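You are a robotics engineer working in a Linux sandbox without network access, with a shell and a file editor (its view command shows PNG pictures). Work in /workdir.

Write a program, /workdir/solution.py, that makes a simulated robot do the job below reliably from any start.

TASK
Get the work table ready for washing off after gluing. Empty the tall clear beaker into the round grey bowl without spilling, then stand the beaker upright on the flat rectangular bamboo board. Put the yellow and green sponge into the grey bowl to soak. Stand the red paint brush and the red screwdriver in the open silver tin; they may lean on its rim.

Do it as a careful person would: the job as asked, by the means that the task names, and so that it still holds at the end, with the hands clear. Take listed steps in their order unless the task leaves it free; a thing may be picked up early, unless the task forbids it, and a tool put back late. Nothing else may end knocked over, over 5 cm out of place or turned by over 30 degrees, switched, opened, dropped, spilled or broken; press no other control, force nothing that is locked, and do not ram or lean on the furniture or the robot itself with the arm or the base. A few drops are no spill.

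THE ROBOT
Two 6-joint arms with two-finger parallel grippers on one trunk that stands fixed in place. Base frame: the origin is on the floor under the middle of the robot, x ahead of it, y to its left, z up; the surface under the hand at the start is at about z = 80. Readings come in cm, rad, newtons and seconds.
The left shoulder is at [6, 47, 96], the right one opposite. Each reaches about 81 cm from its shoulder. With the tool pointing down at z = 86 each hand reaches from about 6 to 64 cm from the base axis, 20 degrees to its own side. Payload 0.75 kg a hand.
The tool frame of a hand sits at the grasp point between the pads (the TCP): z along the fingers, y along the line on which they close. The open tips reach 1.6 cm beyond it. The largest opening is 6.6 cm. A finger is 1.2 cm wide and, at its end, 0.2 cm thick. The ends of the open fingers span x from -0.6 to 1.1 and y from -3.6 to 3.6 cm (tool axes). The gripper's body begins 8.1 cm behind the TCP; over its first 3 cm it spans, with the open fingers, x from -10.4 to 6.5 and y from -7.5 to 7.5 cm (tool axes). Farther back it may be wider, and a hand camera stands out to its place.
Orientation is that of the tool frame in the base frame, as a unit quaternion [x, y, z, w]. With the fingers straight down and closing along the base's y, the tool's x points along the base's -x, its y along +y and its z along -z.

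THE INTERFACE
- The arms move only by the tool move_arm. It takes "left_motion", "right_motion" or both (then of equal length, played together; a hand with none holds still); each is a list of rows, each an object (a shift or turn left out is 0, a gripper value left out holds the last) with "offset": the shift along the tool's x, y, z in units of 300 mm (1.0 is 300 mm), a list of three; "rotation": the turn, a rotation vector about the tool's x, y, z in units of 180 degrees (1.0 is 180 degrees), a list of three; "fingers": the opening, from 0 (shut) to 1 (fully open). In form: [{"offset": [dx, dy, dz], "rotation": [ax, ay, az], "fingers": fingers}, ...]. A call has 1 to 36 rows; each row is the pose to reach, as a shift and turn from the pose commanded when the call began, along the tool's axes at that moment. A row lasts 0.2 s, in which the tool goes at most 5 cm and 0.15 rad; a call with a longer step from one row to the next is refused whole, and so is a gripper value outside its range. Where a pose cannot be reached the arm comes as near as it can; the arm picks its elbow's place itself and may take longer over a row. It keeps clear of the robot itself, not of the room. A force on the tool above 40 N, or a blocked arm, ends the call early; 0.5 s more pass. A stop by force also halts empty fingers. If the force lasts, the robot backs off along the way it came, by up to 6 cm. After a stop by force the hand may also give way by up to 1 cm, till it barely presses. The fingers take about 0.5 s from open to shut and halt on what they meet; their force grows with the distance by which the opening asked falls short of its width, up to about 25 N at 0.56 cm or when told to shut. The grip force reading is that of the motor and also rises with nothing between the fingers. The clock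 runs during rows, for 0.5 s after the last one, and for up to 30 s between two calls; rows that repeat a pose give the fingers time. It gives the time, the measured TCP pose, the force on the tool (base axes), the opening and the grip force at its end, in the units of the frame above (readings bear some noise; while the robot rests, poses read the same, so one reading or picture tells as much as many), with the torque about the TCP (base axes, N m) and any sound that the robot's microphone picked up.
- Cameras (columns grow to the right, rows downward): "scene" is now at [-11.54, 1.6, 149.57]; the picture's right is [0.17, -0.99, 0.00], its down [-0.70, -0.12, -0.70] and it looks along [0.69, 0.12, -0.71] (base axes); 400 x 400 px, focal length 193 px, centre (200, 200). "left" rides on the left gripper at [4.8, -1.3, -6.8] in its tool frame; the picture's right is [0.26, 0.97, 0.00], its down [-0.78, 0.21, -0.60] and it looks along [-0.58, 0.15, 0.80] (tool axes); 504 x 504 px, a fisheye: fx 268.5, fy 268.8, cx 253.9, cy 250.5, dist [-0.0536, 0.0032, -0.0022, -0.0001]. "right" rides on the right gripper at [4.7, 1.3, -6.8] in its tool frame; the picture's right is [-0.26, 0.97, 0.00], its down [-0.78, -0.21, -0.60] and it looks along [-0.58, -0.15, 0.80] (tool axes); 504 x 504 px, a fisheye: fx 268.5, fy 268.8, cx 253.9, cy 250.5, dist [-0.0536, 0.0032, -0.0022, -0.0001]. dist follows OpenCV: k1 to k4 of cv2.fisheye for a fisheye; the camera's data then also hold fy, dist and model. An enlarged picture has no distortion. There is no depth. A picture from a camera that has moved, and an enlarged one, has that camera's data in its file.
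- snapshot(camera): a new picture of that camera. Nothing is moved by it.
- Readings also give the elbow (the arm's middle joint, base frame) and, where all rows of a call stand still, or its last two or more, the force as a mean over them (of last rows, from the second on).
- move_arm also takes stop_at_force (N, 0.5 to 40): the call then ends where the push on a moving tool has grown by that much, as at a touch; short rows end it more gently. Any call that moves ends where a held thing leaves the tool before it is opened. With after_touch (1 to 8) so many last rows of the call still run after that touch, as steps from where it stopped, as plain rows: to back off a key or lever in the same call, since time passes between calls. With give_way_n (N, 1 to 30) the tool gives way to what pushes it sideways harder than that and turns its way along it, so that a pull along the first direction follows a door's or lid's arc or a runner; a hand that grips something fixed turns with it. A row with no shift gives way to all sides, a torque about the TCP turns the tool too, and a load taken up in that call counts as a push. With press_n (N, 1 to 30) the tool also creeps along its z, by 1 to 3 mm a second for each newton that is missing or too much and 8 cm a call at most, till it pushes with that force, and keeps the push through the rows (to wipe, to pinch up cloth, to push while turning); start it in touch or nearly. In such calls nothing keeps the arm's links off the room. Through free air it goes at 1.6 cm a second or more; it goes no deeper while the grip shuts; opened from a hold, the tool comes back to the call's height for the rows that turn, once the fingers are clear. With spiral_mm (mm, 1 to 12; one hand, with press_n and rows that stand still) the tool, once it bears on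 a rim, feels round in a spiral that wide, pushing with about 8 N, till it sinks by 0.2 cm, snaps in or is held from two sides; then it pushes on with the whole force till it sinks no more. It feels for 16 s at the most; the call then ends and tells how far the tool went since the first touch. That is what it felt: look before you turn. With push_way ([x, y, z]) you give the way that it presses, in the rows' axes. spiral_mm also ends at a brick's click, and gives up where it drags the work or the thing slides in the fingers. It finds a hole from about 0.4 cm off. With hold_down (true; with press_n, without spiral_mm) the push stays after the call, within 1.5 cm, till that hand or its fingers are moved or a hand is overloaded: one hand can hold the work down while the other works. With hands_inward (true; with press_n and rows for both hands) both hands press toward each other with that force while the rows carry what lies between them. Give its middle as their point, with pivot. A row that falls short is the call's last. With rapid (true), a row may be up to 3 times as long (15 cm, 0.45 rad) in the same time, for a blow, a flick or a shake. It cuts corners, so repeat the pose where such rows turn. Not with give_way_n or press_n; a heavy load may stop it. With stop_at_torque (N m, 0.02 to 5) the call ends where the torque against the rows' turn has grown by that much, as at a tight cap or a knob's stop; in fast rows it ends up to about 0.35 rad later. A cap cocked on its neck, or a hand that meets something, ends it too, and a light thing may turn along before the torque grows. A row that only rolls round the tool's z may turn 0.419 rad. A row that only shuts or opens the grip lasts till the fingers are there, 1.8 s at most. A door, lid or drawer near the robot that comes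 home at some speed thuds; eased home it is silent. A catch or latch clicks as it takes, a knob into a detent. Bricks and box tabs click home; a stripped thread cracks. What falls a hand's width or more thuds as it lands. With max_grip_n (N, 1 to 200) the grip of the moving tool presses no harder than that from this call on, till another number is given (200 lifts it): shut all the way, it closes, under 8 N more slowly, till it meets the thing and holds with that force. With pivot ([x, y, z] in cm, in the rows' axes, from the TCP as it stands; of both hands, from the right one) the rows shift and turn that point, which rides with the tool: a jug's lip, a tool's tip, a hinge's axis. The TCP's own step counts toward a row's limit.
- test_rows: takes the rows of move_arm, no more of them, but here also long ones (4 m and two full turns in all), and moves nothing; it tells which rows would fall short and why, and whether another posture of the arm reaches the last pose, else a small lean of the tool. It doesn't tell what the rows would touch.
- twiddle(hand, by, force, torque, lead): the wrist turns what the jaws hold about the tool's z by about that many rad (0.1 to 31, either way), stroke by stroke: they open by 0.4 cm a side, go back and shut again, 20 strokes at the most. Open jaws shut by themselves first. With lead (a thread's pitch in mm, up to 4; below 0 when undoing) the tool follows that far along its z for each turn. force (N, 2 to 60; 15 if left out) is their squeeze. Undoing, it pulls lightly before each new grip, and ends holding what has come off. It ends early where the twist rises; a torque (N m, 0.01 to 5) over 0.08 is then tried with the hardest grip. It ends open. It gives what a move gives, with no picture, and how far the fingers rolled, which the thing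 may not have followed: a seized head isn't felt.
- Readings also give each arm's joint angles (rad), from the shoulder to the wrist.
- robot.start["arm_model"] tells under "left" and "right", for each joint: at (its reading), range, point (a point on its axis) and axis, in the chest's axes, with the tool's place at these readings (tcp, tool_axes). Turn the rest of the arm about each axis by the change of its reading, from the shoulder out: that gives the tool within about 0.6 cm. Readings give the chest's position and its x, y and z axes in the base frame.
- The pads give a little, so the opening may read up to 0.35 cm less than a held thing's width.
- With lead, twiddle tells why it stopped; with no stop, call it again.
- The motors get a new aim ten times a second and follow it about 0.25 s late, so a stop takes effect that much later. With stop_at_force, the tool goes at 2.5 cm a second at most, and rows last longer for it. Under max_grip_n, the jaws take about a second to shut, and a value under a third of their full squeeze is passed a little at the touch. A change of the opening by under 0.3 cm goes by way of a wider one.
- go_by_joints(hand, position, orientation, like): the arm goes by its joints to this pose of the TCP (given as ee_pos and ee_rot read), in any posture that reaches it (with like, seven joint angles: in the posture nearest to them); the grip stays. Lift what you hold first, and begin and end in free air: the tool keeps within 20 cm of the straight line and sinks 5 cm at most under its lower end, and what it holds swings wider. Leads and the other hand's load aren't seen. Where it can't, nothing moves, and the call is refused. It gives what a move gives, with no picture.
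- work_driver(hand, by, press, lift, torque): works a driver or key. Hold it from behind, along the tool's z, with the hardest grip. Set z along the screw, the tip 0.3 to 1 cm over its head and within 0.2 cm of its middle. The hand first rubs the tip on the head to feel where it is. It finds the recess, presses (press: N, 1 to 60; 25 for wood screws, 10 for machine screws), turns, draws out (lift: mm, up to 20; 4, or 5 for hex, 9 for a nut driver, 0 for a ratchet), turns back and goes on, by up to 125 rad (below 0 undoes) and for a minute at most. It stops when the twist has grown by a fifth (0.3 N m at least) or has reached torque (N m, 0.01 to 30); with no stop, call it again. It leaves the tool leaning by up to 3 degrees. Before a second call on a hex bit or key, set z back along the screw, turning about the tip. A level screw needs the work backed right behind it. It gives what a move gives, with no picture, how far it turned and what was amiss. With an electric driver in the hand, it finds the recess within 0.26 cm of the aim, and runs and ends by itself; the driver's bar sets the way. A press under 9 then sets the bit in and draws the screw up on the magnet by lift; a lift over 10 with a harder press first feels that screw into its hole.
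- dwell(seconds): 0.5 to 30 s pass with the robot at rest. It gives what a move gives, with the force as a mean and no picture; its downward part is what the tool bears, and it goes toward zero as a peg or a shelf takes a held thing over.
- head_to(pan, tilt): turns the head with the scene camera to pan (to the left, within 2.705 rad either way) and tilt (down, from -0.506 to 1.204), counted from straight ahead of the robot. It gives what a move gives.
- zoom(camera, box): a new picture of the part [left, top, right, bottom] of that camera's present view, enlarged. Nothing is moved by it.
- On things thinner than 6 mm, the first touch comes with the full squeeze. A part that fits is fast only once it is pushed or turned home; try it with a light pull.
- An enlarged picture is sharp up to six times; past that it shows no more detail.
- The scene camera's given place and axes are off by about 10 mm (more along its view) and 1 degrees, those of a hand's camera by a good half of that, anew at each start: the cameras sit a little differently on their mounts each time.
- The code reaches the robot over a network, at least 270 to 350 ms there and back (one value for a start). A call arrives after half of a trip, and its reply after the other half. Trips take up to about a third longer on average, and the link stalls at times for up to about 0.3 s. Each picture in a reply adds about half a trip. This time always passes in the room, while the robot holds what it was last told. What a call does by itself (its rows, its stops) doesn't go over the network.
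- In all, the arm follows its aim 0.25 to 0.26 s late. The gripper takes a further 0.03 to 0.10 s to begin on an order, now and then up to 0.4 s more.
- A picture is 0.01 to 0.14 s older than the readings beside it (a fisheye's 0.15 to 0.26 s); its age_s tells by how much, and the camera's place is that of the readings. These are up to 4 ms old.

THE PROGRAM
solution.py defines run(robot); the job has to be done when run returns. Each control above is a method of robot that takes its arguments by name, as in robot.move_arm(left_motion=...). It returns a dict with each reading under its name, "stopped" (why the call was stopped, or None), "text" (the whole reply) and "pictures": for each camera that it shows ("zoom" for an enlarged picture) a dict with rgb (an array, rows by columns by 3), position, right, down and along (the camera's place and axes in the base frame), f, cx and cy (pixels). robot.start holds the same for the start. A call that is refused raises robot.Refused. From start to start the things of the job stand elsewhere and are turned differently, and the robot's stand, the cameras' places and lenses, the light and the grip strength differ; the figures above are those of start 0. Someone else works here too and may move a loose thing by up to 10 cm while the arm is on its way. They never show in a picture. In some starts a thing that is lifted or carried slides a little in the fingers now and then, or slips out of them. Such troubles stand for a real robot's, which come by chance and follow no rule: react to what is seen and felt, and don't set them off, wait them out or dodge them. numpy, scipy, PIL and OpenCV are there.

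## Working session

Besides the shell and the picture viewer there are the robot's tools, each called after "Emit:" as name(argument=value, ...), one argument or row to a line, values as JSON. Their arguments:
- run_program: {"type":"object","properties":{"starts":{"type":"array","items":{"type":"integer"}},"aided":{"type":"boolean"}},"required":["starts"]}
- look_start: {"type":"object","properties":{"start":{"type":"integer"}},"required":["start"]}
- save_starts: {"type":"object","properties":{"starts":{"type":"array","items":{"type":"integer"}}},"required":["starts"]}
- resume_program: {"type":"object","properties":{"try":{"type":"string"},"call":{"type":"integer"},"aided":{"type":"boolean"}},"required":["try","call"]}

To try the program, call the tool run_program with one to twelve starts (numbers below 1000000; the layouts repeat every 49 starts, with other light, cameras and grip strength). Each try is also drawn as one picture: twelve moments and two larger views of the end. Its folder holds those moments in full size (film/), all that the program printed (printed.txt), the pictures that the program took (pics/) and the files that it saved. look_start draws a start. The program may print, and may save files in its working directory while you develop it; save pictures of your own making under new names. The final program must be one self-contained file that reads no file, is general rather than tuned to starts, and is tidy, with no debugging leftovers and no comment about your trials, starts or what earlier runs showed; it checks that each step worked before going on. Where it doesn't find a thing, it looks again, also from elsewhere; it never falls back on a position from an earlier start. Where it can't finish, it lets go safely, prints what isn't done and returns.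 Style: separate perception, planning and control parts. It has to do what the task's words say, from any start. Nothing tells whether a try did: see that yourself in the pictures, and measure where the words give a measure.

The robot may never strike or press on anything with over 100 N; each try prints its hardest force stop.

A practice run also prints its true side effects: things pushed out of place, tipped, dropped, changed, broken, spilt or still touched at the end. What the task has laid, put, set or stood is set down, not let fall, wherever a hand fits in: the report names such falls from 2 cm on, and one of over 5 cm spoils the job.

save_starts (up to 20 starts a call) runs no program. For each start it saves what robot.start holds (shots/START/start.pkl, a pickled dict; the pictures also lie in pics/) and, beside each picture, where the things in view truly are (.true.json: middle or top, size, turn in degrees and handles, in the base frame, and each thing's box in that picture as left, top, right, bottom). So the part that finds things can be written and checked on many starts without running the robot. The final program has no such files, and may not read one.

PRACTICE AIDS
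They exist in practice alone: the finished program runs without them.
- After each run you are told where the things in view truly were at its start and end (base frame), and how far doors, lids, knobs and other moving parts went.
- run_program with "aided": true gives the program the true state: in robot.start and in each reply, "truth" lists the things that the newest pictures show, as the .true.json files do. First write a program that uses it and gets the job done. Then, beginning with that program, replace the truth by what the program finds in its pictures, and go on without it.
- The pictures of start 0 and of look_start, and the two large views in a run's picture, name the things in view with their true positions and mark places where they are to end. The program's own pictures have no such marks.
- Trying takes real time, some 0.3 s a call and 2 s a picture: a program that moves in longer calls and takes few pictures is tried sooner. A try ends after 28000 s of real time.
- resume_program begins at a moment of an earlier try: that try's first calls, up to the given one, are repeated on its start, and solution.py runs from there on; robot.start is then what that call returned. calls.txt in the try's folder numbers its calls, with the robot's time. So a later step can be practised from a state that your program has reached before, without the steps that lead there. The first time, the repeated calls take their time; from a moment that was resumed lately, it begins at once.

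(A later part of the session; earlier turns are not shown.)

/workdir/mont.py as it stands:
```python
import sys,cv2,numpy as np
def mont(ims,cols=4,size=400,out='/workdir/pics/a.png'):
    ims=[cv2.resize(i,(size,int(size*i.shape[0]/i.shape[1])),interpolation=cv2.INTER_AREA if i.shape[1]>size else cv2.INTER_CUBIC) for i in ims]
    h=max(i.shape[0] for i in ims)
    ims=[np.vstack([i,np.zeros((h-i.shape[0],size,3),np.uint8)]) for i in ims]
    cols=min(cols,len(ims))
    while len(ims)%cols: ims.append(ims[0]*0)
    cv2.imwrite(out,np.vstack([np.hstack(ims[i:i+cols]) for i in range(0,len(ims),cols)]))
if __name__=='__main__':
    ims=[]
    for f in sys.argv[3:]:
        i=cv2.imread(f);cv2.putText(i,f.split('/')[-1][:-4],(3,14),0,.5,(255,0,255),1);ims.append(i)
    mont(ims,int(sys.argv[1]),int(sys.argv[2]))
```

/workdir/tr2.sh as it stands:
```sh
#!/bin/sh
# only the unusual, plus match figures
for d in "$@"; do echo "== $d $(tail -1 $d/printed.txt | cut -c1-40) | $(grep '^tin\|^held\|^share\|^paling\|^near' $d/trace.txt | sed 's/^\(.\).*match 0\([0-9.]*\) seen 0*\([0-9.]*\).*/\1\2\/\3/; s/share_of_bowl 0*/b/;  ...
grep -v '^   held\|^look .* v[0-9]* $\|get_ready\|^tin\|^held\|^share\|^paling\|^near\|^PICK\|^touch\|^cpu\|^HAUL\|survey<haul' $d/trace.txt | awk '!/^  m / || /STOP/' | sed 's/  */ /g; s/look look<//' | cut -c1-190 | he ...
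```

Emit:
run_program(
  starts=[3084,3243,3245,3246,3247,3249,3257,3268,3271,3273,3278,3282],
)

```text
start 3084: the program ran to its end; ended at 365 s after 180 calls; force stops 0; side effects: none; picture: runs/060_start3084/film.png
truly, at the start (base frame, cm): tall plastic beaker middle [44.9, 19.8, 86.0], turned -125.0 degrees; grey water bowl middle [60.0, 20.0, 83.0], turned -90.0 degrees; bamboo panel middle [58.2, 39.6, 80.9], turned 84.0 degrees; sponge middle [54.6, 0.9, 81.6]; paint brush middle [50.9, -21.5, 80.6], turned -4.0 degrees; brush tin middle [46.9, -12.2, 84.2], turned 9.0 degrees; grey sander stand middle [76.7, 171.6, 37.5], turned -90.0 degrees; red screwdriver middle [44.3, -39.4, 81.1], turned -100.0 degrees
truly, at the end (base frame, cm): tall plastic beaker middle [58.2, 39.4, 87.9], turned 104.0 degrees; grey water bowl middle [60.0, 20.0, 83.0], turned -90.0 degrees; bamboo panel middle [58.2, 39.6, 80.9], turned 84.0 degrees; sponge middle [59.6, 18.9, 82.0]; paint brush middle [49.3, -10.0, 88.0], turned -139.0 degrees; brush tin middle [47.5, -11.7, 84.2], turned 9.0 degrees; grey sander stand middle [76.7, 171.6, 37.5], turned -90.0 degrees; red screwdriver middle [47.5, -11.8, 86.5], turned -141.0 degrees; front parallel clamp handle middle [36.3, 62.7, 84.4], turned to 0.0 degrees (shut -2880.0, open 2880.0); front parallel clamp release button middle [31.0, 67.4, 84.4], slid to -0.0 (shut 0.0, open 0.5); side parallel clamp jaw middle [27.0, 72.4, 88.6], slid to 62.63 (shut 0.0, open 66.0)
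truly, parts that move: long trigger clamp jaw slides from 0 (shut) to 610 (open) mm: 444.8 at the start, 444.8 to 444.8 on the way, 444.8 at the end; front parallel clamp handle turns from -2880 (shut) to 2880 (open) degrees: 0 at the start, 0 to 0 on the way, 0 at the end; front parallel clamp release button slides from 0 (shut) to 5 (open) mm: -0 at the start, -0 to -0 on the way, -0 at the end; side parallel clamp release button slides from 0 (shut) to 5 (open) mm: -0 at the start, -0 to -0 on the way, -0 at the end; side parallel clamp jaw slides from 0 (shut) to 660 (open) mm: 626.3 at the start, 626.3 to 626.3 on the way, 626.3 at the end; green trigger clamp jaw slides from 0 (shut) to 150 (open) mm: 120 at the start, 120 to 120 on the way, 120 at the end; green trigger clamp trigger turns from 0 (shut) to 22 (open) degrees: -0 at the start, -0 to -0 on the way, -0 at the end; green trigger clamp release button slides from 0 (shut) to 5 (open) mm: -0 at the start, -0 to -0 on the way, -0 at the end
The job is done.

start 3243: the program ran to its end; ended at 352 s after 180 calls; force stops 0; side effects: none; picture: runs/060_start3243/film.png
truly, at the start (base frame, cm): tall plastic beaker middle [37.5, 9.1, 86.0], turned 120.0 degrees; grey water bowl middle [55.0, 20.0, 83.0], turned -90.0 degrees; bamboo panel middle [36.4, 36.9, 80.9], turned 92.0 degrees; sponge middle [50.0, 5.7, 81.6]; paint brush middle [39.2, -17.7, 80.6], turned -122.0 degrees; brush tin middle [51.0, -17.6, 84.2], turned -166.0 degrees; grey sander stand middle [71.8, 171.6, 37.5], turned -90.0 degrees; red screwdriver middle [47.6, -33.9, 81.1], turned 19.0 degrees; short walnut brace middle [65.0, -32.0, 81.5], turned -74.0 degrees; blue shop rag middle [70.1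, -49.3, 80.1], its own corners [[58.3, -40.7, 80.1], [60.9, -60.0, 80.1], [80.4, -57.5, 80.2], [77.9, -38.3, 80.2]], 100% lying open
truly, at the end (base frame, cm): tall plastic beaker middle [36.3, 36.7, 87.9], turned -141.0 degrees; grey water bowl middle [55.0, 20.0, 83.0], turned -90.0 degrees; bamboo panel middle [36.4, 36.9, 80.9], turned 92.0 degrees; sponge middle [54.7, 19.7, 82.0]; paint brush middle [53.1, -16.3, 87.7], turned -149.0 degrees; brush tin middle [51.2, -17.5, 84.2], turned -166.0 degrees; grey sander stand middle [71.8, 171.6, 37.5], turned -90.0 degrees; red screwdriver middle [50.8, -17.7, 86.7], turned -156.0 degrees; long trigger clamp release button middle [26.3, 66.7, 108.1], slid to -0.0 (shut 0.0, open 0.5); long trigger clamp jaw middle [26.3, 72.9, 107.8], slid to 44.48 (shut 0.0, open 61.0); front parallel clamp handle middle [31.3, 62.7, 84.4], turned to 0.0 degrees (shut -2880.0, open 2880.0); side parallel clamp jaw middle [22.0, 72.3, 88.6], slid to 62.63 (shut 0.0, open 66.0)
truly, parts that move: long trigger clamp trigger turns from 0 (shut) to 22 (open) degrees: -0 at the start, -0 to -0 on the way, -0 at the end; long trigger clamp jaw slides from 0 (shut) to 610 (open) mm: 444.8 at the start, 444.8 to 444.8 on the way, 444.8 at the end; front parallel clamp handle turns from -2880 (shut) to 2880 (open) degrees: 0 at the start, 0 to 0 on the way, 0 at the end; front parallel clamp release button slides from 0 (shut) to 5 (open) mm: -0 at the start, -0 to -0 on the way, -0 at the end; side parallel clamp jaw slides from 0 (shut) to 660 (open) mm: 626.3 at the start, 626.3 to 626.3 on the way, 626.3 at the end; long trigger clamp release button slides from 0 (shut) to 5 (open) mm: -0 at the start, -0 to -0 on the way, -0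 at the end; green trigger clamp jaw slides from 0 (shut) to 150 (open) mm: 120 at the start, 120 to 120 on the way, 120 at the end; green trigger clamp trigger turns from 0 (shut) to 22 (open) degrees: -0 at the start, -0 to -0 on the way, -0 at the end
The job is done.

start 3245: the program ran to its end; ended at 351 s after 177 calls; force stops 0; side effects: none; picture: runs/060_start3245/film.png
truly, at the start (base frame, cm): tall plastic beaker middle [34.5, 15.1, 86.0], turned 37.0 degrees; grey water bowl middle [55.0, 20.0, 83.0], turned -90.0 degrees; bamboo panel middle [50.3, 39.8, 80.9], turned 99.0 degrees; sponge middle [48.3, -0.7, 81.6]; paint brush middle [42.9, -18.5, 80.6], turned -82.0 degrees; brush tin middle [53.9, -14.0, 84.2], turned -170.0 degrees; red screwdriver middle [51.2, -30.3, 81.1], turned 64.0 degrees; short walnut brace middle [65.0, -32.0, 81.5], turned -74.0 degrees; blue shop rag middle [70.1, -49.3, 80.1], its own corners [[58.3, -40.7, 80.1], [60.9, -60.0, 80.1], [80.4, -57.5, 80.2], [77.9, -38.3, 80.2]], 100% lying open
truly, at the end (base frame, cm): tall plastic beaker middle [50.2, 38.7, 87.9], turned 89.0 degrees; grey water bowl middle [55.0, 20.0, 83.0], turned -90.0 degrees; bamboo panel middle [50.3, 39.8, 80.9], turned 99.0 degrees; sponge middle [54.6, 20.1, 82.0]; paint brush middle [56.6, -12.3, 88.0], turned -146.0 degrees; brush tin middle [54.5, -13.6, 84.2], turned -170.0 degrees; red screwdriver middle [54.8, -14.2, 86.5], turned -157.0 degrees; front parallel clamp handle middle [31.6, 62.4, 84.4], turned to 0.0 degrees (shut -2880.0, open 2880.0); side parallel clamp jaw middle [22.2, 71.9, 88.6], slid to 62.63 (shut 0.0, open 66.0)
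truly, parts that move: long trigger clamp jaw slides from 0 (shut) to 610 (open) mm: 444.8 at the start, 444.8 to 444.8 on the way, 444.8 at the end; front parallel clamp handle turns from -2880 (shut) to 2880 (open) degrees: 0 at the start, 0 to 0 on the way, 0 at the end; front parallel clamp release button slides from 0 (shut) to 5 (open) mm: -0 at the start, -0 to -0 on the way, -0 at the end; side parallel clamp release button slides from 0 (shut) to 5 (open) mm: -0 at the start, -0 to -0 on the way, -0 at the end; side parallel clamp jaw slides from 0 (shut) to 660 (open) mm: 626.3 at the start, 626.3 to 626.3 on the way, 626.3 at the end; green trigger clamp jaw slides from 0 (shut) to 150 (open) mm: 120 at the start, 120 to 120 on the way, 120 at the end; green trigger clamp trigger turns from 0 (shut) to 22 (open) degrees: -0 at the start, -0 to -0 on the way, -0 at the end; green trigger clamp release button slides from 0 (shut) to 5 (open) mm: -0 at the start, -0 to -0 on the way, -0 at the end
The job is done.

start 3246: the program ran to its end; ended at 333 s after 172 calls; force stops 0; side effects: none; picture: runs/060_start3246/film.png
truly, at the start (base frame, cm): tall plastic beaker middle [40.5, 21.1, 86.0], turned -100.0 degrees; grey water bowl middle [60.0, 30.0, 83.0], turned -90.0 degrees; bamboo panel middle [53.4, 49.2, 80.9], turned 174.0 degrees; sponge middle [40.2, 10.3, 81.6]; paint brush middle [46.6, -3.6, 80.6], turned -76.0 degrees; brush tin middle [58.9, -12.6, 84.2], turned -93.0 degrees; grey sander stand middle [76.7, 181.6, 37.5], turned -90.0 degrees; red screwdriver middle [47.4, -24.1, 81.1], turned -43.0 degrees
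truly, at the end (base frame, cm): tall plastic beaker middle [53.2, 49.3, 87.9], turned -16.0 degrees; grey water bowl middle [60.0, 30.0, 83.0], turned -90.0 degrees; bamboo panel middle [53.4, 49.2, 80.9], turned 174.0 degrees; sponge middle [60.1, 29.5, 82.0]; paint brush middle [60.8, -10.6, 87.7], turned -133.0 degrees; brush tin middle [59.2, -12.2, 84.2], turned -93.0 degrees; grey sander stand middle [76.7, 181.6, 37.5], turned -90.0 degrees; red screwdriver middle [59.8, -13.5, 86.5], turned -166.0 degrees
truly, parts that move: long trigger clamp trigger turns from 0 (shut) to 22 (open) degrees: -0 at the start, -0 to -0 on the way, -0 at the end; green trigger clamp jaw slides from 0 (shut) to 150 (open) mm: 120 at the start, 120 to 120 on the way, 120 at the end; green trigger clamp trigger turns from 0 (shut) to 22 (open) degrees: -0 at the start, -0 to -0 on the way, -0 at the end; green trigger clamp release button slides from 0 (shut) to 5 (open) mm: -0 at the start, -0 to -0 on the way, -0 at the end; front parallel clamp handle turns from -2880 (shut) to 2880 (open) degrees: 0 at the start, 0 to 0 on the way, 0 at the end; long trigger clamp jaw slides from 0 (shut) to 610 (open) mm: 444.8 at the start, 444.8 to 444.8 on the way, 444.8 at the end; front parallel clamp release button slides from 0 (shut) to 5 (open) mm: -0 at the start, -0 to -0 on the way, -0 at the end
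The job is done.

start 3247: the program ran to its end; ended at 346 s after 181 calls; force stops 0; side effects: none; picture: runs/060_start3247/film.png
truly, at the start (base frame, cm): tall plastic beaker middle [41.3, 20.2, 86.0], turned 127.0 degrees; grey water bowl middle [60.0, 25.0, 83.0], turned -90.0 degrees; bamboo panel middle [54.2, 42.9, 80.9], turned -7.0 degrees; sponge middle [52.5, 3.1, 81.6]; paint brush middle [43.0, 2.1, 80.6], turned -91.0 degrees; brush tin middle [54.4, -14.4, 84.2], turned -155.0 degrees; red screwdriver middle [45.2, -29.4, 81.1], turned -177.0 degrees
truly, at the end (base frame, cm): tall plastic beaker middle [54.2, 42.8, 87.9], turned -151.0 degrees; grey water bowl middle [60.0, 25.0, 83.0], turned -90.0 degrees; bamboo panel middle [54.2, 42.9, 80.9], turned -7.0 degrees; sponge middle [59.8, 25.1, 82.0]; paint brush middle [53.8, -11.9, 87.6], turned -72.0 degrees; brush tin middle [54.5, -14.1, 84.2], turned -160.0 degrees; red screwdriver middle [55.5, -14.7, 86.5], turned -131.0 degrees
truly, parts that move: long trigger clamp jaw slides from 0 (shut) to 610 (open) mm: 444.8 at the start, 444.8 to 444.8 on the way, 444.8 at the end; green trigger clamp jaw slides from 0 (shut) to 150 (open) mm: 120 at the start, 120 to 120 on the way, 120 at the end; green trigger clamp trigger turns from 0 (shut) to 22 (open) degrees: -0 at the start, -0 to -0 on the way, -0 at the end; green trigger clamp release button slides from 0 (shut) to 5 (open) mm: -0 at the start, -0 to -0 on the way, -0 at the end; front parallel clamp handle turns from -2880 (shut) to 2880 (open) degrees: 0 at the start, 0 to 0 on the way, 0 at the end; front parallel clamp release button slides from 0 (shut) to 5 (open) mm: -0 at the start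, -0 to -0 on the way, -0 at the end
The job is done.

start 3249: the program ran to its end; ended at 341 s after 180 calls; force stops 0; side effects: none; picture: runs/060_start3249/film.png
truly, at the start (base frame, cm): tall plastic beaker middle [44.5, 22.9, 86.0], turned -112.0 degrees; grey water bowl middle [60.0, 30.0, 83.0], turned -90.0 degrees; bamboo panel middle [55.5, 46.3, 80.9], turned -2.0 degrees; sponge middle [49.3, 10.8, 81.6]; paint brush middle [42.7, 0.3, 80.6], turned 163.0 degrees; brush tin middle [57.2, -8.1, 84.2], turned 3.0 degrees; grey sander stand middle [76.7, 181.6, 37.5], turned -90.0 degrees; red screwdriver middle [54.2, -20.5, 81.1], turned -45.0 degrees
truly, at the end (base frame, cm): tall plastic beaker middle [55.1, 46.1, 87.9], turned -18.0 degrees; grey water bowl middle [60.0, 30.0, 83.0], turned -90.0 degrees; bamboo panel middle [55.5, 46.3, 80.9], turned -2.0 degrees; sponge middle [60.0, 29.8, 82.0]; paint brush middle [59.4, -6.3, 87.9], turned -141.0 degrees; brush tin middle [57.6, -7.9, 84.2], turned 4.0 degrees; grey sander stand middle [76.7, 181.6, 37.5], turned -90.0 degrees; red screwdriver middle [57.4, -7.8, 86.6], turned -134.0 degrees
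truly, parts that move: green trigger clamp jaw slides from 0 (shut) to 150 (open) mm: 120 at the start, 120 to 120 on the way, 120 at the end; green trigger clamp trigger turns from 0 (shut) to 22 (open) degrees: -0 at the start, -0 to -0 on the way, -0 at the end; green trigger clamp release button slides from 0 (shut) to 5 (open) mm: -0 at the start, -0 to -0 on the way, -0 at the end; front parallel clamp handle turns from -2880 (shut) to 2880 (open) degrees: 0 at the start, 0 to 0 on the way, 0 at the end; front parallel clamp release button slides from 0 (shut) to 5 (open) mm: -0 at the start, -0 to -0 on the way, -0 at the end
The job is done.

start 3257: the program ran to its end; ended at 338 s after 180 calls; force stops 0; side effects: none; picture: runs/060_start3257/film.png
truly, at the start (base frame, cm): tall plastic beaker middle [38.8, 15.9, 86.0], turned -91.0 degrees; grey water bowl middle [60.0, 20.0, 83.0], turned -90.0 degrees; bamboo panel middle [43.8, 39.6, 80.9], turned 177.0 degrees; sponge middle [45.8, 2.6, 81.6]; paint brush middle [45.4, -19.1, 80.6], turned 39.0 degrees; brush tin middle [58.0, -14.0, 84.2], turned -90.0 degrees; grey sander stand middle [76.8, 171.6, 37.5], turned -90.0 degrees; red screwdriver middle [39.3, -33.0, 81.1], turned -135.0 degrees
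truly, at the end (base frame, cm): tall plastic beaker middle [43.6, 38.9, 87.9], turned -46.0 degrees; grey water bowl middle [60.0, 20.0, 83.0], turned -90.0 degrees; bamboo panel middle [43.8, 39.6, 80.9], turned 177.0 degrees; sponge middle [59.7, 18.9, 82.0]; paint brush middle [60.6, -11.7, 87.9], turned -139.0 degrees; brush tin middle [58.8, -13.4, 84.2], turned -90.0 degrees; red screwdriver middle [59.1, -14.0, 86.5], turned -154.0 degrees; front parallel clamp handle middle [36.3, 62.7, 84.4], turned to 0.0 degrees (shut -2880.0, open 2880.0)
truly, parts that move: long trigger clamp jaw slides from 0 (shut) to 610 (open) mm: 444.8 at the start, 444.8 to 444.8 on the way, 444.8 at the end; front parallel clamp handle turns from -2880 (shut) to 2880 (open) degrees: 0 at the start, 0 to 0 on the way, 0 at the end; side parallel clamp release button slides from 0 (shut) to 5 (open) mm: -0 at the start, -0 to -0 on the way, -0 at the end; front parallel clamp release button slides from 0 (shut) to 5 (open) mm: -0 at the start, -0 to -0 on the way, -0 at the end; side parallel clamp jaw slides from 0 (shut) to 660 (open) mm: 626.3 at the start, 626.3 to 626.3 on the way, 626.3 at the end; green trigger clamp jaw slides from 0 (shut) to 150 (open) mm: 120 at the start, 120 to 120 on the way, 120 at the end; green trigger clamp trigger turns from 0 (shut) to 22 (open) degrees: -0 at the start, -0 to -0 on the way, -0 at the end; green trigger clamp release button slides from 0 (shut) to 5 (open) mm: -0 at the start, -0 to -0 on the way, -0 at the end
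The job is done.

start 3268: the program ran to its end; ended at 495 s after 212 calls; force stops 0; side effects: none; picture: runs/060_start3268/film.png
truly, at the start (base frame, cm): tall plastic beaker middle [38.8, 1.1, 86.0], turned 96.0 degrees; grey water bowl middle [60.0, 10.0, 83.0], turned -90.0 degrees; bamboo panel middle [50.3, 29.5, 80.9], turned -30.0 degrees; sponge middle [54.9, -4.4, 81.6]; paint brush middle [42.1, -18.6, 80.6], turned 1.0 degrees; brush tin middle [57.6, -31.3, 84.2], turned 131.0 degrees; grey sander stand middle [76.8, 161.6, 37.5], turned -90.0 degrees; red screwdriver middle [41.8, -38.5, 81.1], turned 170.0 degrees
truly, at the end (base frame, cm): tall plastic beaker middle [50.0, 29.1, 87.9], turned -26.0 degrees; grey water bowl middle [60.0, 10.0, 83.0], turned -90.0 degrees; bamboo panel middle [50.3, 29.5, 80.9], turned -30.0 degrees; sponge middle [60.6, 10.1, 82.0]; paint brush middle [60.7, -30.3, 87.9], turned -160.0 degrees; brush tin middle [58.3, -31.1, 84.2], turned 131.0 degrees; grey sander stand middle [76.8, 161.6, 37.5], turned -90.0 degrees; red screwdriver middle [58.2, -31.0, 86.6], turned -157.0 degrees; long trigger clamp release button middle [31.3, 56.7, 108.1], slid to -0.0 (shut 0.0, open 0.5); long trigger clamp jaw middle [31.3, 62.9, 107.8], slid to 44.48 (shut 0.0, open 61.0); front parallel clamp handle middle [36.3, 52.7, 84.4], turned to 0.0 degrees (shut -2880.0, open 2880.0); side parallel clamp jaw middle [27.0, 62.4, 88.6], slid to 62.63 (shut 0.0, open 66.0); short trigger clamp middle [28.4, 71.6, 84.3], turned -54.0 degrees; side parallel clamp handle middle [17.2, 66.8, 88.7], turned to -0.0 degrees (shut -2880.0, open 2880.0); front parallel clamp jaw middle [32.0, 62.6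, 84.4], slid to 44.49 (shut 0.0, open 60.0)
truly, parts that move: long trigger clamp jaw slides from 0 (shut) to 610 (open) mm: 444.8 at the start, 444.8 to 444.8 on the way, 444.8 at the end; side parallel clamp release button slides from 0 (shut) to 5 (open) mm: -0 at the start, -0 to -0 on the way, -0 at the end; front parallel clamp handle turns from -2880 (shut) to 2880 (open) degrees: 0 at the start, 0 to 0 on the way, 0 at the end; side parallel clamp jaw slides from 0 (shut) to 660 (open) mm: 626.3 at the start, 626.3 to 626.3 on the way, 626.3 at the end; front parallel clamp release button slides from 0 (shut) to 5 (open) mm: -0 at the start, -0 to -0 on the way, -0 at the end; side parallel clamp handle turns from -2880 (shut) to 2880 (open) degrees: -0 at the start, -0 to -0 on the way, -0 at the end; front parallel clamp jaw slides from 0 (shut) to 600 (open) mm: 444.9 at the start, 444.9 to 444.9 on the way, 444.9 at the end; long trigger clamp release button slides from 0 (shut) to 5 (open) mm: -0 at the start, -0 to -0 on the way, -0 at the end
The job is done.

start 3271: the program ran to its end; ended at 415 s after 261 calls; force stops 0; side effects: none; picture: runs/060_start3271/film.png
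truly, at the start (base frame, cm): tall plastic beaker middle [40.6, 29.7, 86.0], turned 93.0 degrees; grey water bowl middle [55.0, 30.0, 83.0], turned -90.0 degrees; bamboo panel middle [47.2, 49.4, 80.9], turned -92.0 degrees; sponge middle [50.9, 17.4, 81.6]; paint brush middle [46.1, 4.7, 80.6], turned 2.0 degrees; brush tin middle [53.4, -11.3, 84.2], turned 14.0 degrees; grey sander stand middle [71.7, 181.6, 37.5], turned -90.0 degrees; red screwdriver middle [41.8, -11.1, 81.1], turned -127.0 degrees
truly, at the end (base frame, cm): tall plastic beaker middle [47.0, 49.4, 87.9], turned 116.0 degrees; grey water bowl middle [55.0, 30.0, 83.0], turned -90.0 degrees; bamboo panel middle [47.2, 49.4, 80.9], turned -92.0 degrees; sponge middle [55.0, 30.7, 82.0]; paint brush middle [56.3, -13.9, 87.6], turned 148.0 degrees; brush tin middle [54.5, -12.7, 84.2], turned 26.0 degrees; red screwdriver middle [54.4, -11.6, 86.4], turned -159.0 degrees
truly, parts that move: long trigger clamp trigger turns from 0 (shut) to 22 (open) degrees: -0 at the start, -0 to -0 on the way, -0 at the end; green trigger clamp jaw slides from 0 (shut) to 150 (open) mm: 120 at the start, 120 to 120 on the way, 120 at the end; green trigger clamp trigger turns from 0 (shut) to 22 (open) degrees: -0 at the start, -0 to -0 on the way, -0 at the end; green trigger clamp release button slides from 0 (shut) to 5 (open) mm: -0 at the start, -0 to -0 on the way, -0 at the end; front parallel clamp handle turns from -2880 (shut) to 2880 (open) degrees: 0 at the start, 0 to 0 on the way, 0 at the end; front parallel clamp release button slides from 0 (shut) to 5 (open) mm: -0 at the start, -0 to -0 on the way, -0 at the end
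Trouble: not found: the tin.
The job is done.

start 3273: the program ran to its end; ended at 356 s after 188 calls; force stops 0; side effects: none; picture: runs/060_start3273/film.png
truly, at the start (base frame, cm): tall plastic beaker middle [45.1, 11.5, 86.0], turned 108.0 degrees; grey water bowl middle [60.0, 25.0, 83.0], turned -90.0 degrees; bamboo panel middle [47.9, 42.0, 80.9], turned -3.0 degrees; sponge middle [56.0, 4.9, 81.6]; paint brush middle [44.0, -20.6, 80.6], turned 151.0 degrees; brush tin middle [46.4, -2.3, 84.2], turned -156.0 degrees; grey sander stand middle [76.8, 176.6, 37.5], turned -90.0 degrees; red screwdriver middle [56.3, -18.1, 81.1], turned -100.0 degrees
truly, at the end (base frame, cm): tall plastic beaker middle [47.6, 41.8, 87.9], turned -102.0 degrees; grey water bowl middle [60.0, 25.0, 83.0], turned -90.0 degrees; bamboo panel middle [47.9, 42.0, 80.9], turned -3.0 degrees; sponge middle [60.6, 25.9, 82.0]; paint brush middle [48.1, 0.5, 87.9], turned -121.0 degrees; brush tin middle [46.9, -1.6, 84.2], turned -155.0 degrees; grey sander stand middle [76.8, 176.6, 37.5], turned -90.0 degrees; red screwdriver middle [46.9, -1.8, 86.6], turned -124.0 degrees; long trigger clamp release button middle [31.3, 71.7, 108.1], slid to -0.0 (shut 0.0, open 0.5); long trigger clamp jaw middle [31.3, 77.9, 107.8], slid to 44.48 (shut 0.0, open 61.0); front parallel clamp handle middle [36.3, 67.7, 84.4], turned to 0.0 degrees (shut -2880.0, open 2880.0)
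truly, parts that move: long trigger clamp trigger turns from 0 (shut) to 22 (open) degrees: -0 at the start, -0 to -0 on the way, -0 at the end; long trigger clamp jaw slides from 0 (shut) to 610 (open) mm: 444.8 at the start, 444.8 to 444.8 on the way, 444.8 at the end; front parallel clamp handle turns from -2880 (shut) to 2880 (open) degrees: 0 at the start, 0 to 0 on the way, 0 at the end; long trigger clamp release button slides from 0 (shut) to 5 (open) mm: -0 at the start, -0 to -0 on the way, -0 at the end; green trigger clamp jaw slides from 0 (shut) to 150 (open) mm: 120 at the start, 120 to 120 on the way, 120 at the end; green trigger clamp trigger turns from 0 (shut) to 22 (open) degrees: -0 at the start, -0 to -0 on the way, -0 at the end; green trigger clamp release button slides from 0 (shut) to 5 (open) mm: -0 at the start, -0 to -0 on the way, -0 at the end; front parallel clamp release button slides from 0 (shut) to 5 (open) mm: -0 at the start, -0 to -0 on the way, -0 at the end
The job is done.

start 3278: the program ran to its end; ended at 350 s after 174 calls; force stops 0; side effects: none; picture: runs/060_start3278/film.png
truly, at the start (base frame, cm): tall plastic beaker middle [42.2, 12.3, 86.0], turned -19.0 degrees; grey water bowl middle [60.0, 20.0, 83.0], turned -90.0 degrees; bamboo panel middle [49.3, 38.3, 80.9], turned -15.0 degrees; sponge middle [46.8, -0.9, 81.6]; paint brush middle [42.3, -17.8, 80.6], turned -163.0 degrees; brush tin middle [57.3, -20.2, 84.2], turned 29.0 degrees; grey sander stand middle [76.7, 171.6, 37.5], turned -90.0 degrees; red screwdriver middle [53.9, -33.1, 81.1], turned 41.0 degrees
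truly, at the end (base frame, cm): tall plastic beaker middle [49.1, 38.3, 87.9], turned -73.0 degrees; grey water bowl middle [60.0, 20.0, 83.0], turned -90.0 degrees; bamboo panel middle [49.3, 38.3, 80.9], turned -15.0 degrees; sponge middle [60.6, 21.3, 83.5]; paint brush middle [60.1, -19.1, 88.0], turned -156.0 degrees; brush tin middle [57.9, -20.0, 84.2], turned 30.0 degrees; red screwdriver middle [57.9, -20.3, 86.5], turned -157.0 degrees; front parallel clamp handle middle [36.3, 62.7, 84.4], turned to 0.0 degrees (shut -2880.0, open 2880.0); side parallel clamp jaw middle [27.0, 72.4, 88.6], slid to 62.63 (shut 0.0, open 66.0)
truly, parts that move: long trigger clamp release button slides from 0 (shut) to 5 (open) mm: -0 at the start, -0 to -0 on the way, -0 at the end; long trigger clamp trigger turns from 0 (shut) to 22 (open) degrees: -0 at the start, -0 to -0 on the way, -0 at the end; long trigger clamp jaw slides from 0 (shut) to 610 (open) mm: 444.8 at the start, 444.8 to 444.8 on the way, 444.8 at the end; front parallel clamp handle turns from -2880 (shut) to 2880 (open) degrees: 0 at the start, 0 to 0 on the way, 0 at the end; side parallel clamp release button slides from 0 (shut) to 5 (open) mm: -0 at the start, -0 to -0 on the way, -0 at the end; front parallel clamp release button slides from 0 (shut) to 5 (open) mm: -0 at the start, -0 to -0 on the way, -0 at the end; side parallel clamp jaw slides from 0 (shut) to 660 (open) mm: 626.3 at the start, 626.3 to 626.3 on the way, 626.3 at the end; green trigger clamp jaw slides from 0 (shut) to 150 (open) mm: 120 at the start, 120 to 120 on the way, 120 at the end
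The job is done.

start 3282: the program ran to its end; ended at 370 s after 207 calls; force stops 0; side effects: none; picture: runs/060_start3282/film.png
truly, at the start (base frame, cm): tall plastic beaker middle [36.7, 14.7, 86.0], turned -37.0 degrees; grey water bowl middle [55.0, 25.0, 83.0], turned -90.0 degrees; bamboo panel middle [43.0, 42.2, 80.9], turned 11.0 degrees; sponge middle [49.2, 10.7, 81.6]; paint brush middle [43.3, -9.0, 80.6], turned -92.0 degrees; brush tin middle [51.6, -2.6, 84.2], turned 9.0 degrees; red screwdriver middle [43.3, -34.5, 81.1], turned -138.0 degrees
truly, at the end (base frame, cm): tall plastic beaker middle [42.8, 42.5, 87.9], turned -11.0 degrees; grey water bowl middle [55.0, 25.0, 83.0], turned -90.0 degrees; bamboo panel middle [43.0, 42.2, 80.9], turned 11.0 degrees; sponge middle [54.7, 25.0, 82.0]; paint brush middle [53.5, 0.1, 87.9], turned -123.0 degrees; brush tin middle [52.1, -1.9, 84.2], turned 10.0 degrees; red screwdriver middle [53.0, -2.6, 86.5], turned -140.0 degrees; front parallel clamp handle middle [31.3, 67.7, 84.4], turned to 0.0 degrees (shut -2880.0, open 2880.0)
truly, parts that move: long trigger clamp jaw slides from 0 (shut) to 610 (open) mm: 444.8 at the start, 444.8 to 444.8 on the way, 444.8 at the end; front parallel clamp handle turns from -2880 (shut) to 2880 (open) degrees: 0 at the start, 0 to 0 on the way, 0 at the end; green trigger clamp jaw slides from 0 (shut) to 150 (open) mm: 120 at the start, 120 to 120 on the way, 120 at the end; green trigger clamp trigger turns from 0 (shut) to 22 (open) degrees: -0 at the start, -0 to -0 on the way, -0 at the end; green trigger clamp release button slides from 0 (shut) to 5 (open) mm: -0 at the start, -0 to -0 on the way, -0 at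 the end; front parallel clamp release button slides from 0 (shut) to 5 (open) mm: -0 at the start, -0 to -0 on the way, -0 at the end; vice jaw slides from 0 (shut) to 80 (open) mm: -0 at the start, -0 to -0 on the way, -0 at the end
Trouble: the screwdriver is no longer between the fingers.
The job is done.
```

```bash
cd /workdir; cp -r src /tmp/src_backup_7; ./tr2.sh runs/060_* 2>&1 | cut -c1-200 | head -70; for r in runs/060_*; do grep -h -A1 close_in $r/trace.txt | sed 's/.* w / w /' | tr '\n' ' '; echo; done
```

```text
== runs/060_start3084 The job is done. | p.52 n.98/.99 n.98/1.00 n.90/.65 b1.0 b1.0 h.72/.82 t.80/.54 h.86/.68 t.73/.47 t.71/.38 b1.0 p.51  cpu 23
== runs/060_start3243 The job is done. | p.44 n.98/.98 n.98/.99 n.91/.71 b1.0 b1.0 h.71/.89 t.62/.49 h.81/.72 t.85/.54 t.77/.48 b1.0 p.46  cpu 21
== runs/060_start3245 The job is done. | p.51 n.97/1.00 n.97/1.00 n.92/.63 b1.0 b1.0 h.69/.82 t.86/.55 h.81/.67 t.65/.58 t.70/.39 b1.0 p.52  cpu 20
== runs/060_start3246 The job is done. | p.54 n.97/1.00 n.97/1.00 n.88/.73 b1.0 b1.0 h.65/.64 t.83/.53 h.83/.72 t.88/.70 t.86/.54 b1.0 p.52  cpu 17
== runs/060_start3247 The job is done. | p.52 n.97/.99 n.98/1.00 n.89/.57 b1.0 b1.0 h.69/.75 t.77/.53 h.85/.65 t.79/.75 t.67/.48 b1.0 p.52  cpu 21
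weak paint brush v23 0.00 0.91
unmoved<pick_up v23 [('paint brush', None)]
found paint brush 0.93 1.00
survey<search_by_head v24 [('paint brush', [47.8, 5.9, 80.6], -84)]
== runs/060_start3249 The job is done. | p.54 n.98/1.00 n.91/.69 b1.0 b1.0 h.74/.60 t.85/.55 h.86/.63 t.83/.47 t.78/.46 b1.0 p.53  cpu 17
weak paint brush v22 0.01 0.96
unmoved<pick_up v22 [('paint brush', [43.8, -6.0, 80.6], 172)]
== runs/060_start3257 The job is done. | p.49 n.90/.68 b1.0 b1.0 h.60/.81 t.83/.55 h.80/.65 t.65/.55 t.70/.35 b1.0 p.49  cpu 21
no hand calibration
weak paint brush v21 0.00 0.94
unmoved<pick_up v21 [('paint brush', [46.3, -13.4, 80.6], 43)]
== runs/060_start3268 The job is done. | p.5 n.98/1.00 n.98/1.00 n.93/.55 b1.0 b1.0 h.63/.83 h.72/.75 t.84/.62 h.86/.56 t.85/.29 t.68/.51 b1.0 p.49  cpu 82
weak paint brush v33 0.00 0.47
unmoved<pick_up v33 [('paint brush', None)]
found paint brush 0.85 1.00
survey<search_by_head v34 [('paint brush', [42.5, -24.0, 80.6], -6)]
== runs/060_start3271 The job is done. | p.52 n.98/1.00 n.98/1.00 n.91/.58 b1.0 b1.0 h.69/.47 h.66/.46 t.70/.60 h.68/.96 t.84/.71 t.66/.49 b1.0 p.51  cpu 28
weak tin v43 0.66 0.52
weak tin v44 0.61 0.55
in_place<confirm v44 [('tin', None)]
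no views
TROUBLE not found: the tin
found tin 0.67 0.59
survey<search_by_head v96 [('tin', [51.4, -11.3, 84.2], 0)]
weak tin v100 0.60 0.54
in_place<confirm v100 [('tin', None)]
found tin 0.61 0.54
survey<search_by_head v101 [('tin', [51.2, -11.5, 84.2], 0)]
weak tin v105 0.58 0.55
== runs/060_start3273 The job is done. | p.49 n.98/1.00 n.92/.66 b1.0 b1.0 h.69/.80 t.83/.57 h.83/.74 t.80/.54 t.72/.46 b1.0 p.48  cpu 21
== runs/060_start3278 The job is done. | p.49 n.97/1.00 n.94/.59 b1.0 b1.0 h.68/.71 t.83/.61 h.84/.63 t.85/.47 t.79/.50 b1.0 p.48  cpu 23
== runs/060_start3282 The job is done. | p.51 n.98/1.00 n.96/1.00 n.90/.60 b1.0 b1.0 h.77/.62 t.83/.52 h.82/.70 t.57/.53 t.69/.36 b1.0 p.51  cpu 18
TROUBLE the screwdriver is no longer between the fingers
survey<recover v36 [('screwdriver', [43.3, -33.9, 81.1], -142)]
weak screwdriver v41 0.00 0.93
unmoved<pick_up v41 [('screwdriver', [40.3, -43.2, 81.1], -141)]
 w 1.4 0.0 sp 53.3     w 0.39 33.3 sp 53.3    
 w 1.35 0.1 sp 53.3     w 0.38 33.4 sp 53.3    
 w 1.4 0.1 sp 50.1     w 0.23 32.8 sp 50.1    
 w 1.4 0.1 sp 50.5     w 0.27 27.1 sp 50.4    
 w 1.39 0.0 sp 51.6     w 0.38 28.8 sp 51.6    
 w 1.46 0.1 sp 52.6     w 0.24 33.4 sp 52.6    
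 w 1.45 0.0 sp 52.4     w 0.23 32.9 sp 52.4    
 w 1.4 0.1 sp 53.2     w 0.36 28.0 sp 53.3    
 w 1.41 0.0 sp 46.3     w 0.24 26.6 sp 46.4    
 w 1.43 0.1 sp 53.2     w 0.34 32.6 sp 53.2    
 w 1.36 0.0 sp 52.4     w 0.32 25.3 sp 52.4    
 w 1.44 0.0 sp 51.8     w 0.26 32.6 sp 51.8    
```

View /workdir/runs/060_start3278/film.png

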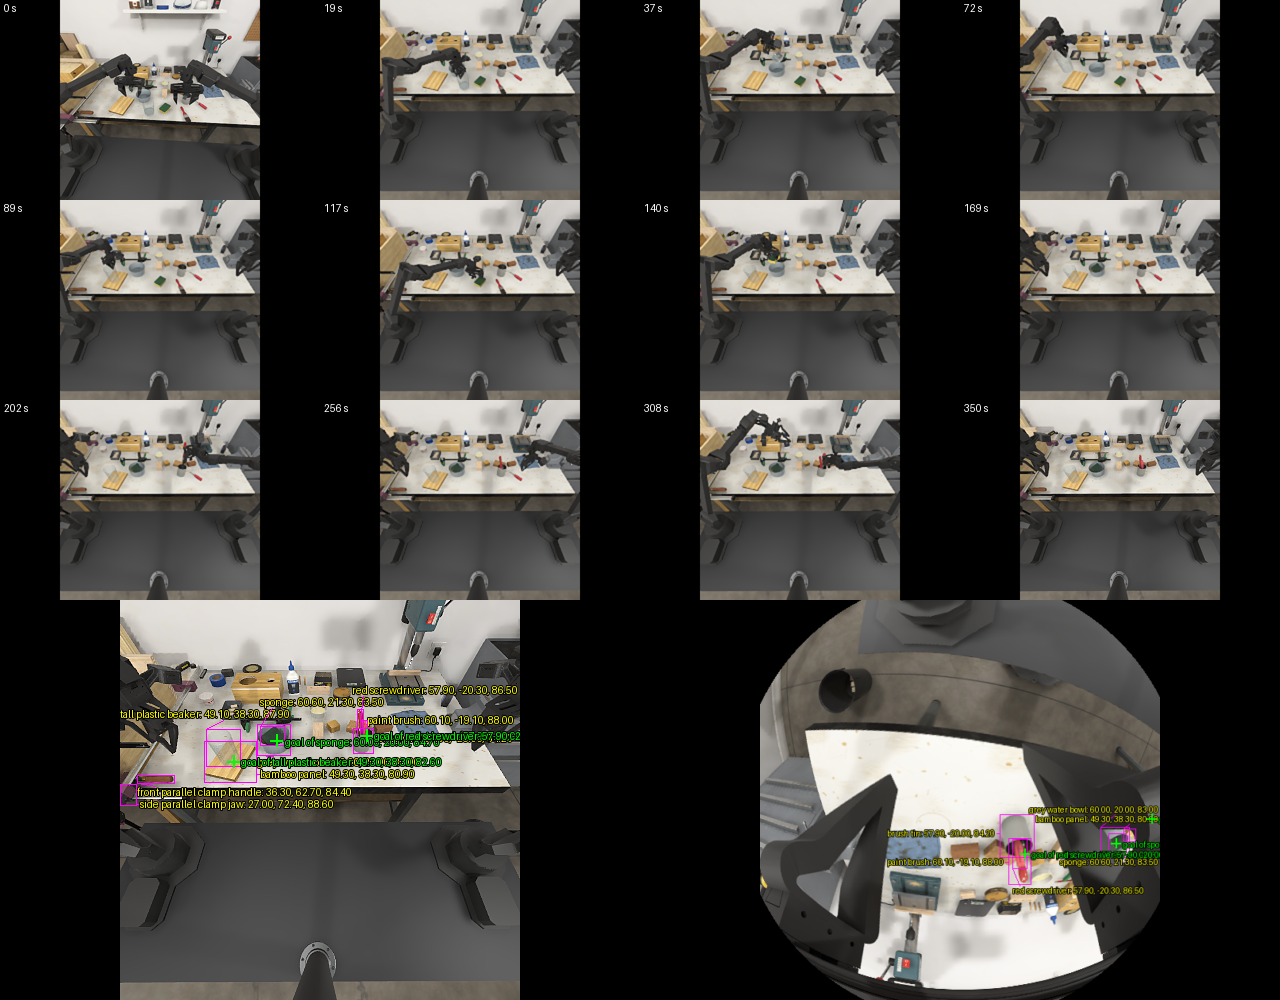

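```bash
cd /workdir; r=runs/060_start3271; grep -v '^  m' $r/trace.txt | sed -n 20,90p | cut -c1-190; python3 mont.py 3 420 $r/v03_look.jpg $r/v43_look.jpg $r/v44_look.jpg $r/v47_look.jpg $r/v98_look.jpg $r/v100_look.jpg
```

```text
look look<stayed<let_go v19 
touch 85.23 82.86
look look<in_place<soak_sponge v20 
share_of_bowl 1.0
look look<in_place<confirm v21 
share_of_bowl 1.0
PICK paint brush left cost 1.1 lean [-0. -0.]
look look<unmoved<pick_up v22 
look look<unmoved<pick_up v23 
look look<stayed<pick_up v24 
touch 81.53 None
look look<unmoved<bring v25 
held ['v26', 'v27'] paint brush match 0.69 seen 0.47 [54.7 -9.5 98.8] tilt 12 ('tip shift', array([ 1.3 ,  2.48, -1.28])) 
look look<unmoved<bring v28 
held ['v29', 'v30'] paint brush match 0.66 seen 0.46 [ 52.9 -11.8 101. ] tilt 7 ('tip shift', array([ 1.26,  2.2 , -0.78])) 
look look<unmoved<bring v31 
look look<stayed<let_go v32 
touch 94.65 80.5
look look<in_place<confirm v33 
tin ['v34', 'v35'] paint brush match 0.70 seen 0.60 [ 54.5 -13.1  87.3] tilt 34  
PICK screwdriver right cost 3.5 lean [-6. -0.]
look look<unmoved<pick_up v36 
look look<unmoved<pick_up v37 
look look<stayed<pick_up v38 
touch 82.11 None
look look<unmoved<bring v39 
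held ['v40', 'v41'] screwdriver match 0.68 seen 0.96 [52.5 -8.7 97.3] tilt 11 ('tip shift', array([-0.7 ,  1.47, -0.88])) 
look look<unmoved<bring v42 
weak tin v43 0.66 0.52
look look<stayed<let_go v43 
touch 92.58 80.84
weak tin v44 0.61 0.55
look look<in_place<confirm v44 [('tin', None)]
look look<survey<search_by_head v45 
look look<survey<search_by_head v49 
look look<survey<search_by_head v53 
look look<survey<search_by_head v57 
look look<survey<search_by_head v61 
look search_by_hand<need<in_place v65 
look look<survey<search_by_head v66 
look search_by_hand<need<in_place v70 
look look<survey<search_by_head v71 
look search_by_hand<need<in_place v75 
look look<survey<search_by_head v76 
no views
look look<survey<search_by_head v80 
TROUBLE not found: the tin
look look<survey<recover v84 
look look<survey<search_by_head v88 
look look<survey<search_by_head v92 
found tin 0.67 0.59
look look<survey<search_by_head v96 [('tin', [51.4, -11.3, 84.2], 0)]
weak tin v100 0.60 0.54
look look<in_place<confirm v100 [('tin', None)]
found tin 0.61 0.54
look look<survey<search_by_head v101 [('tin', [51.2, -11.5, 84.2], 0)]
weak tin v105 0.58 0.55
look look<in_place<confirm v105 
tin ['v106'] screwdriver match 0.84 seen 0.71 [ 54.2 -11.5  87. ] tilt 15  
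look look<in_place<confirm v107 
tin ['v108'] paint brush match 0.66 seen 0.49 [ 53.8 -13.1  87.9] tilt 26  
look look<in_place<confirm v109 
share_of_bowl 1.0
look look<in_place<confirm v110 
paling_by 0.51
cpu 28
```

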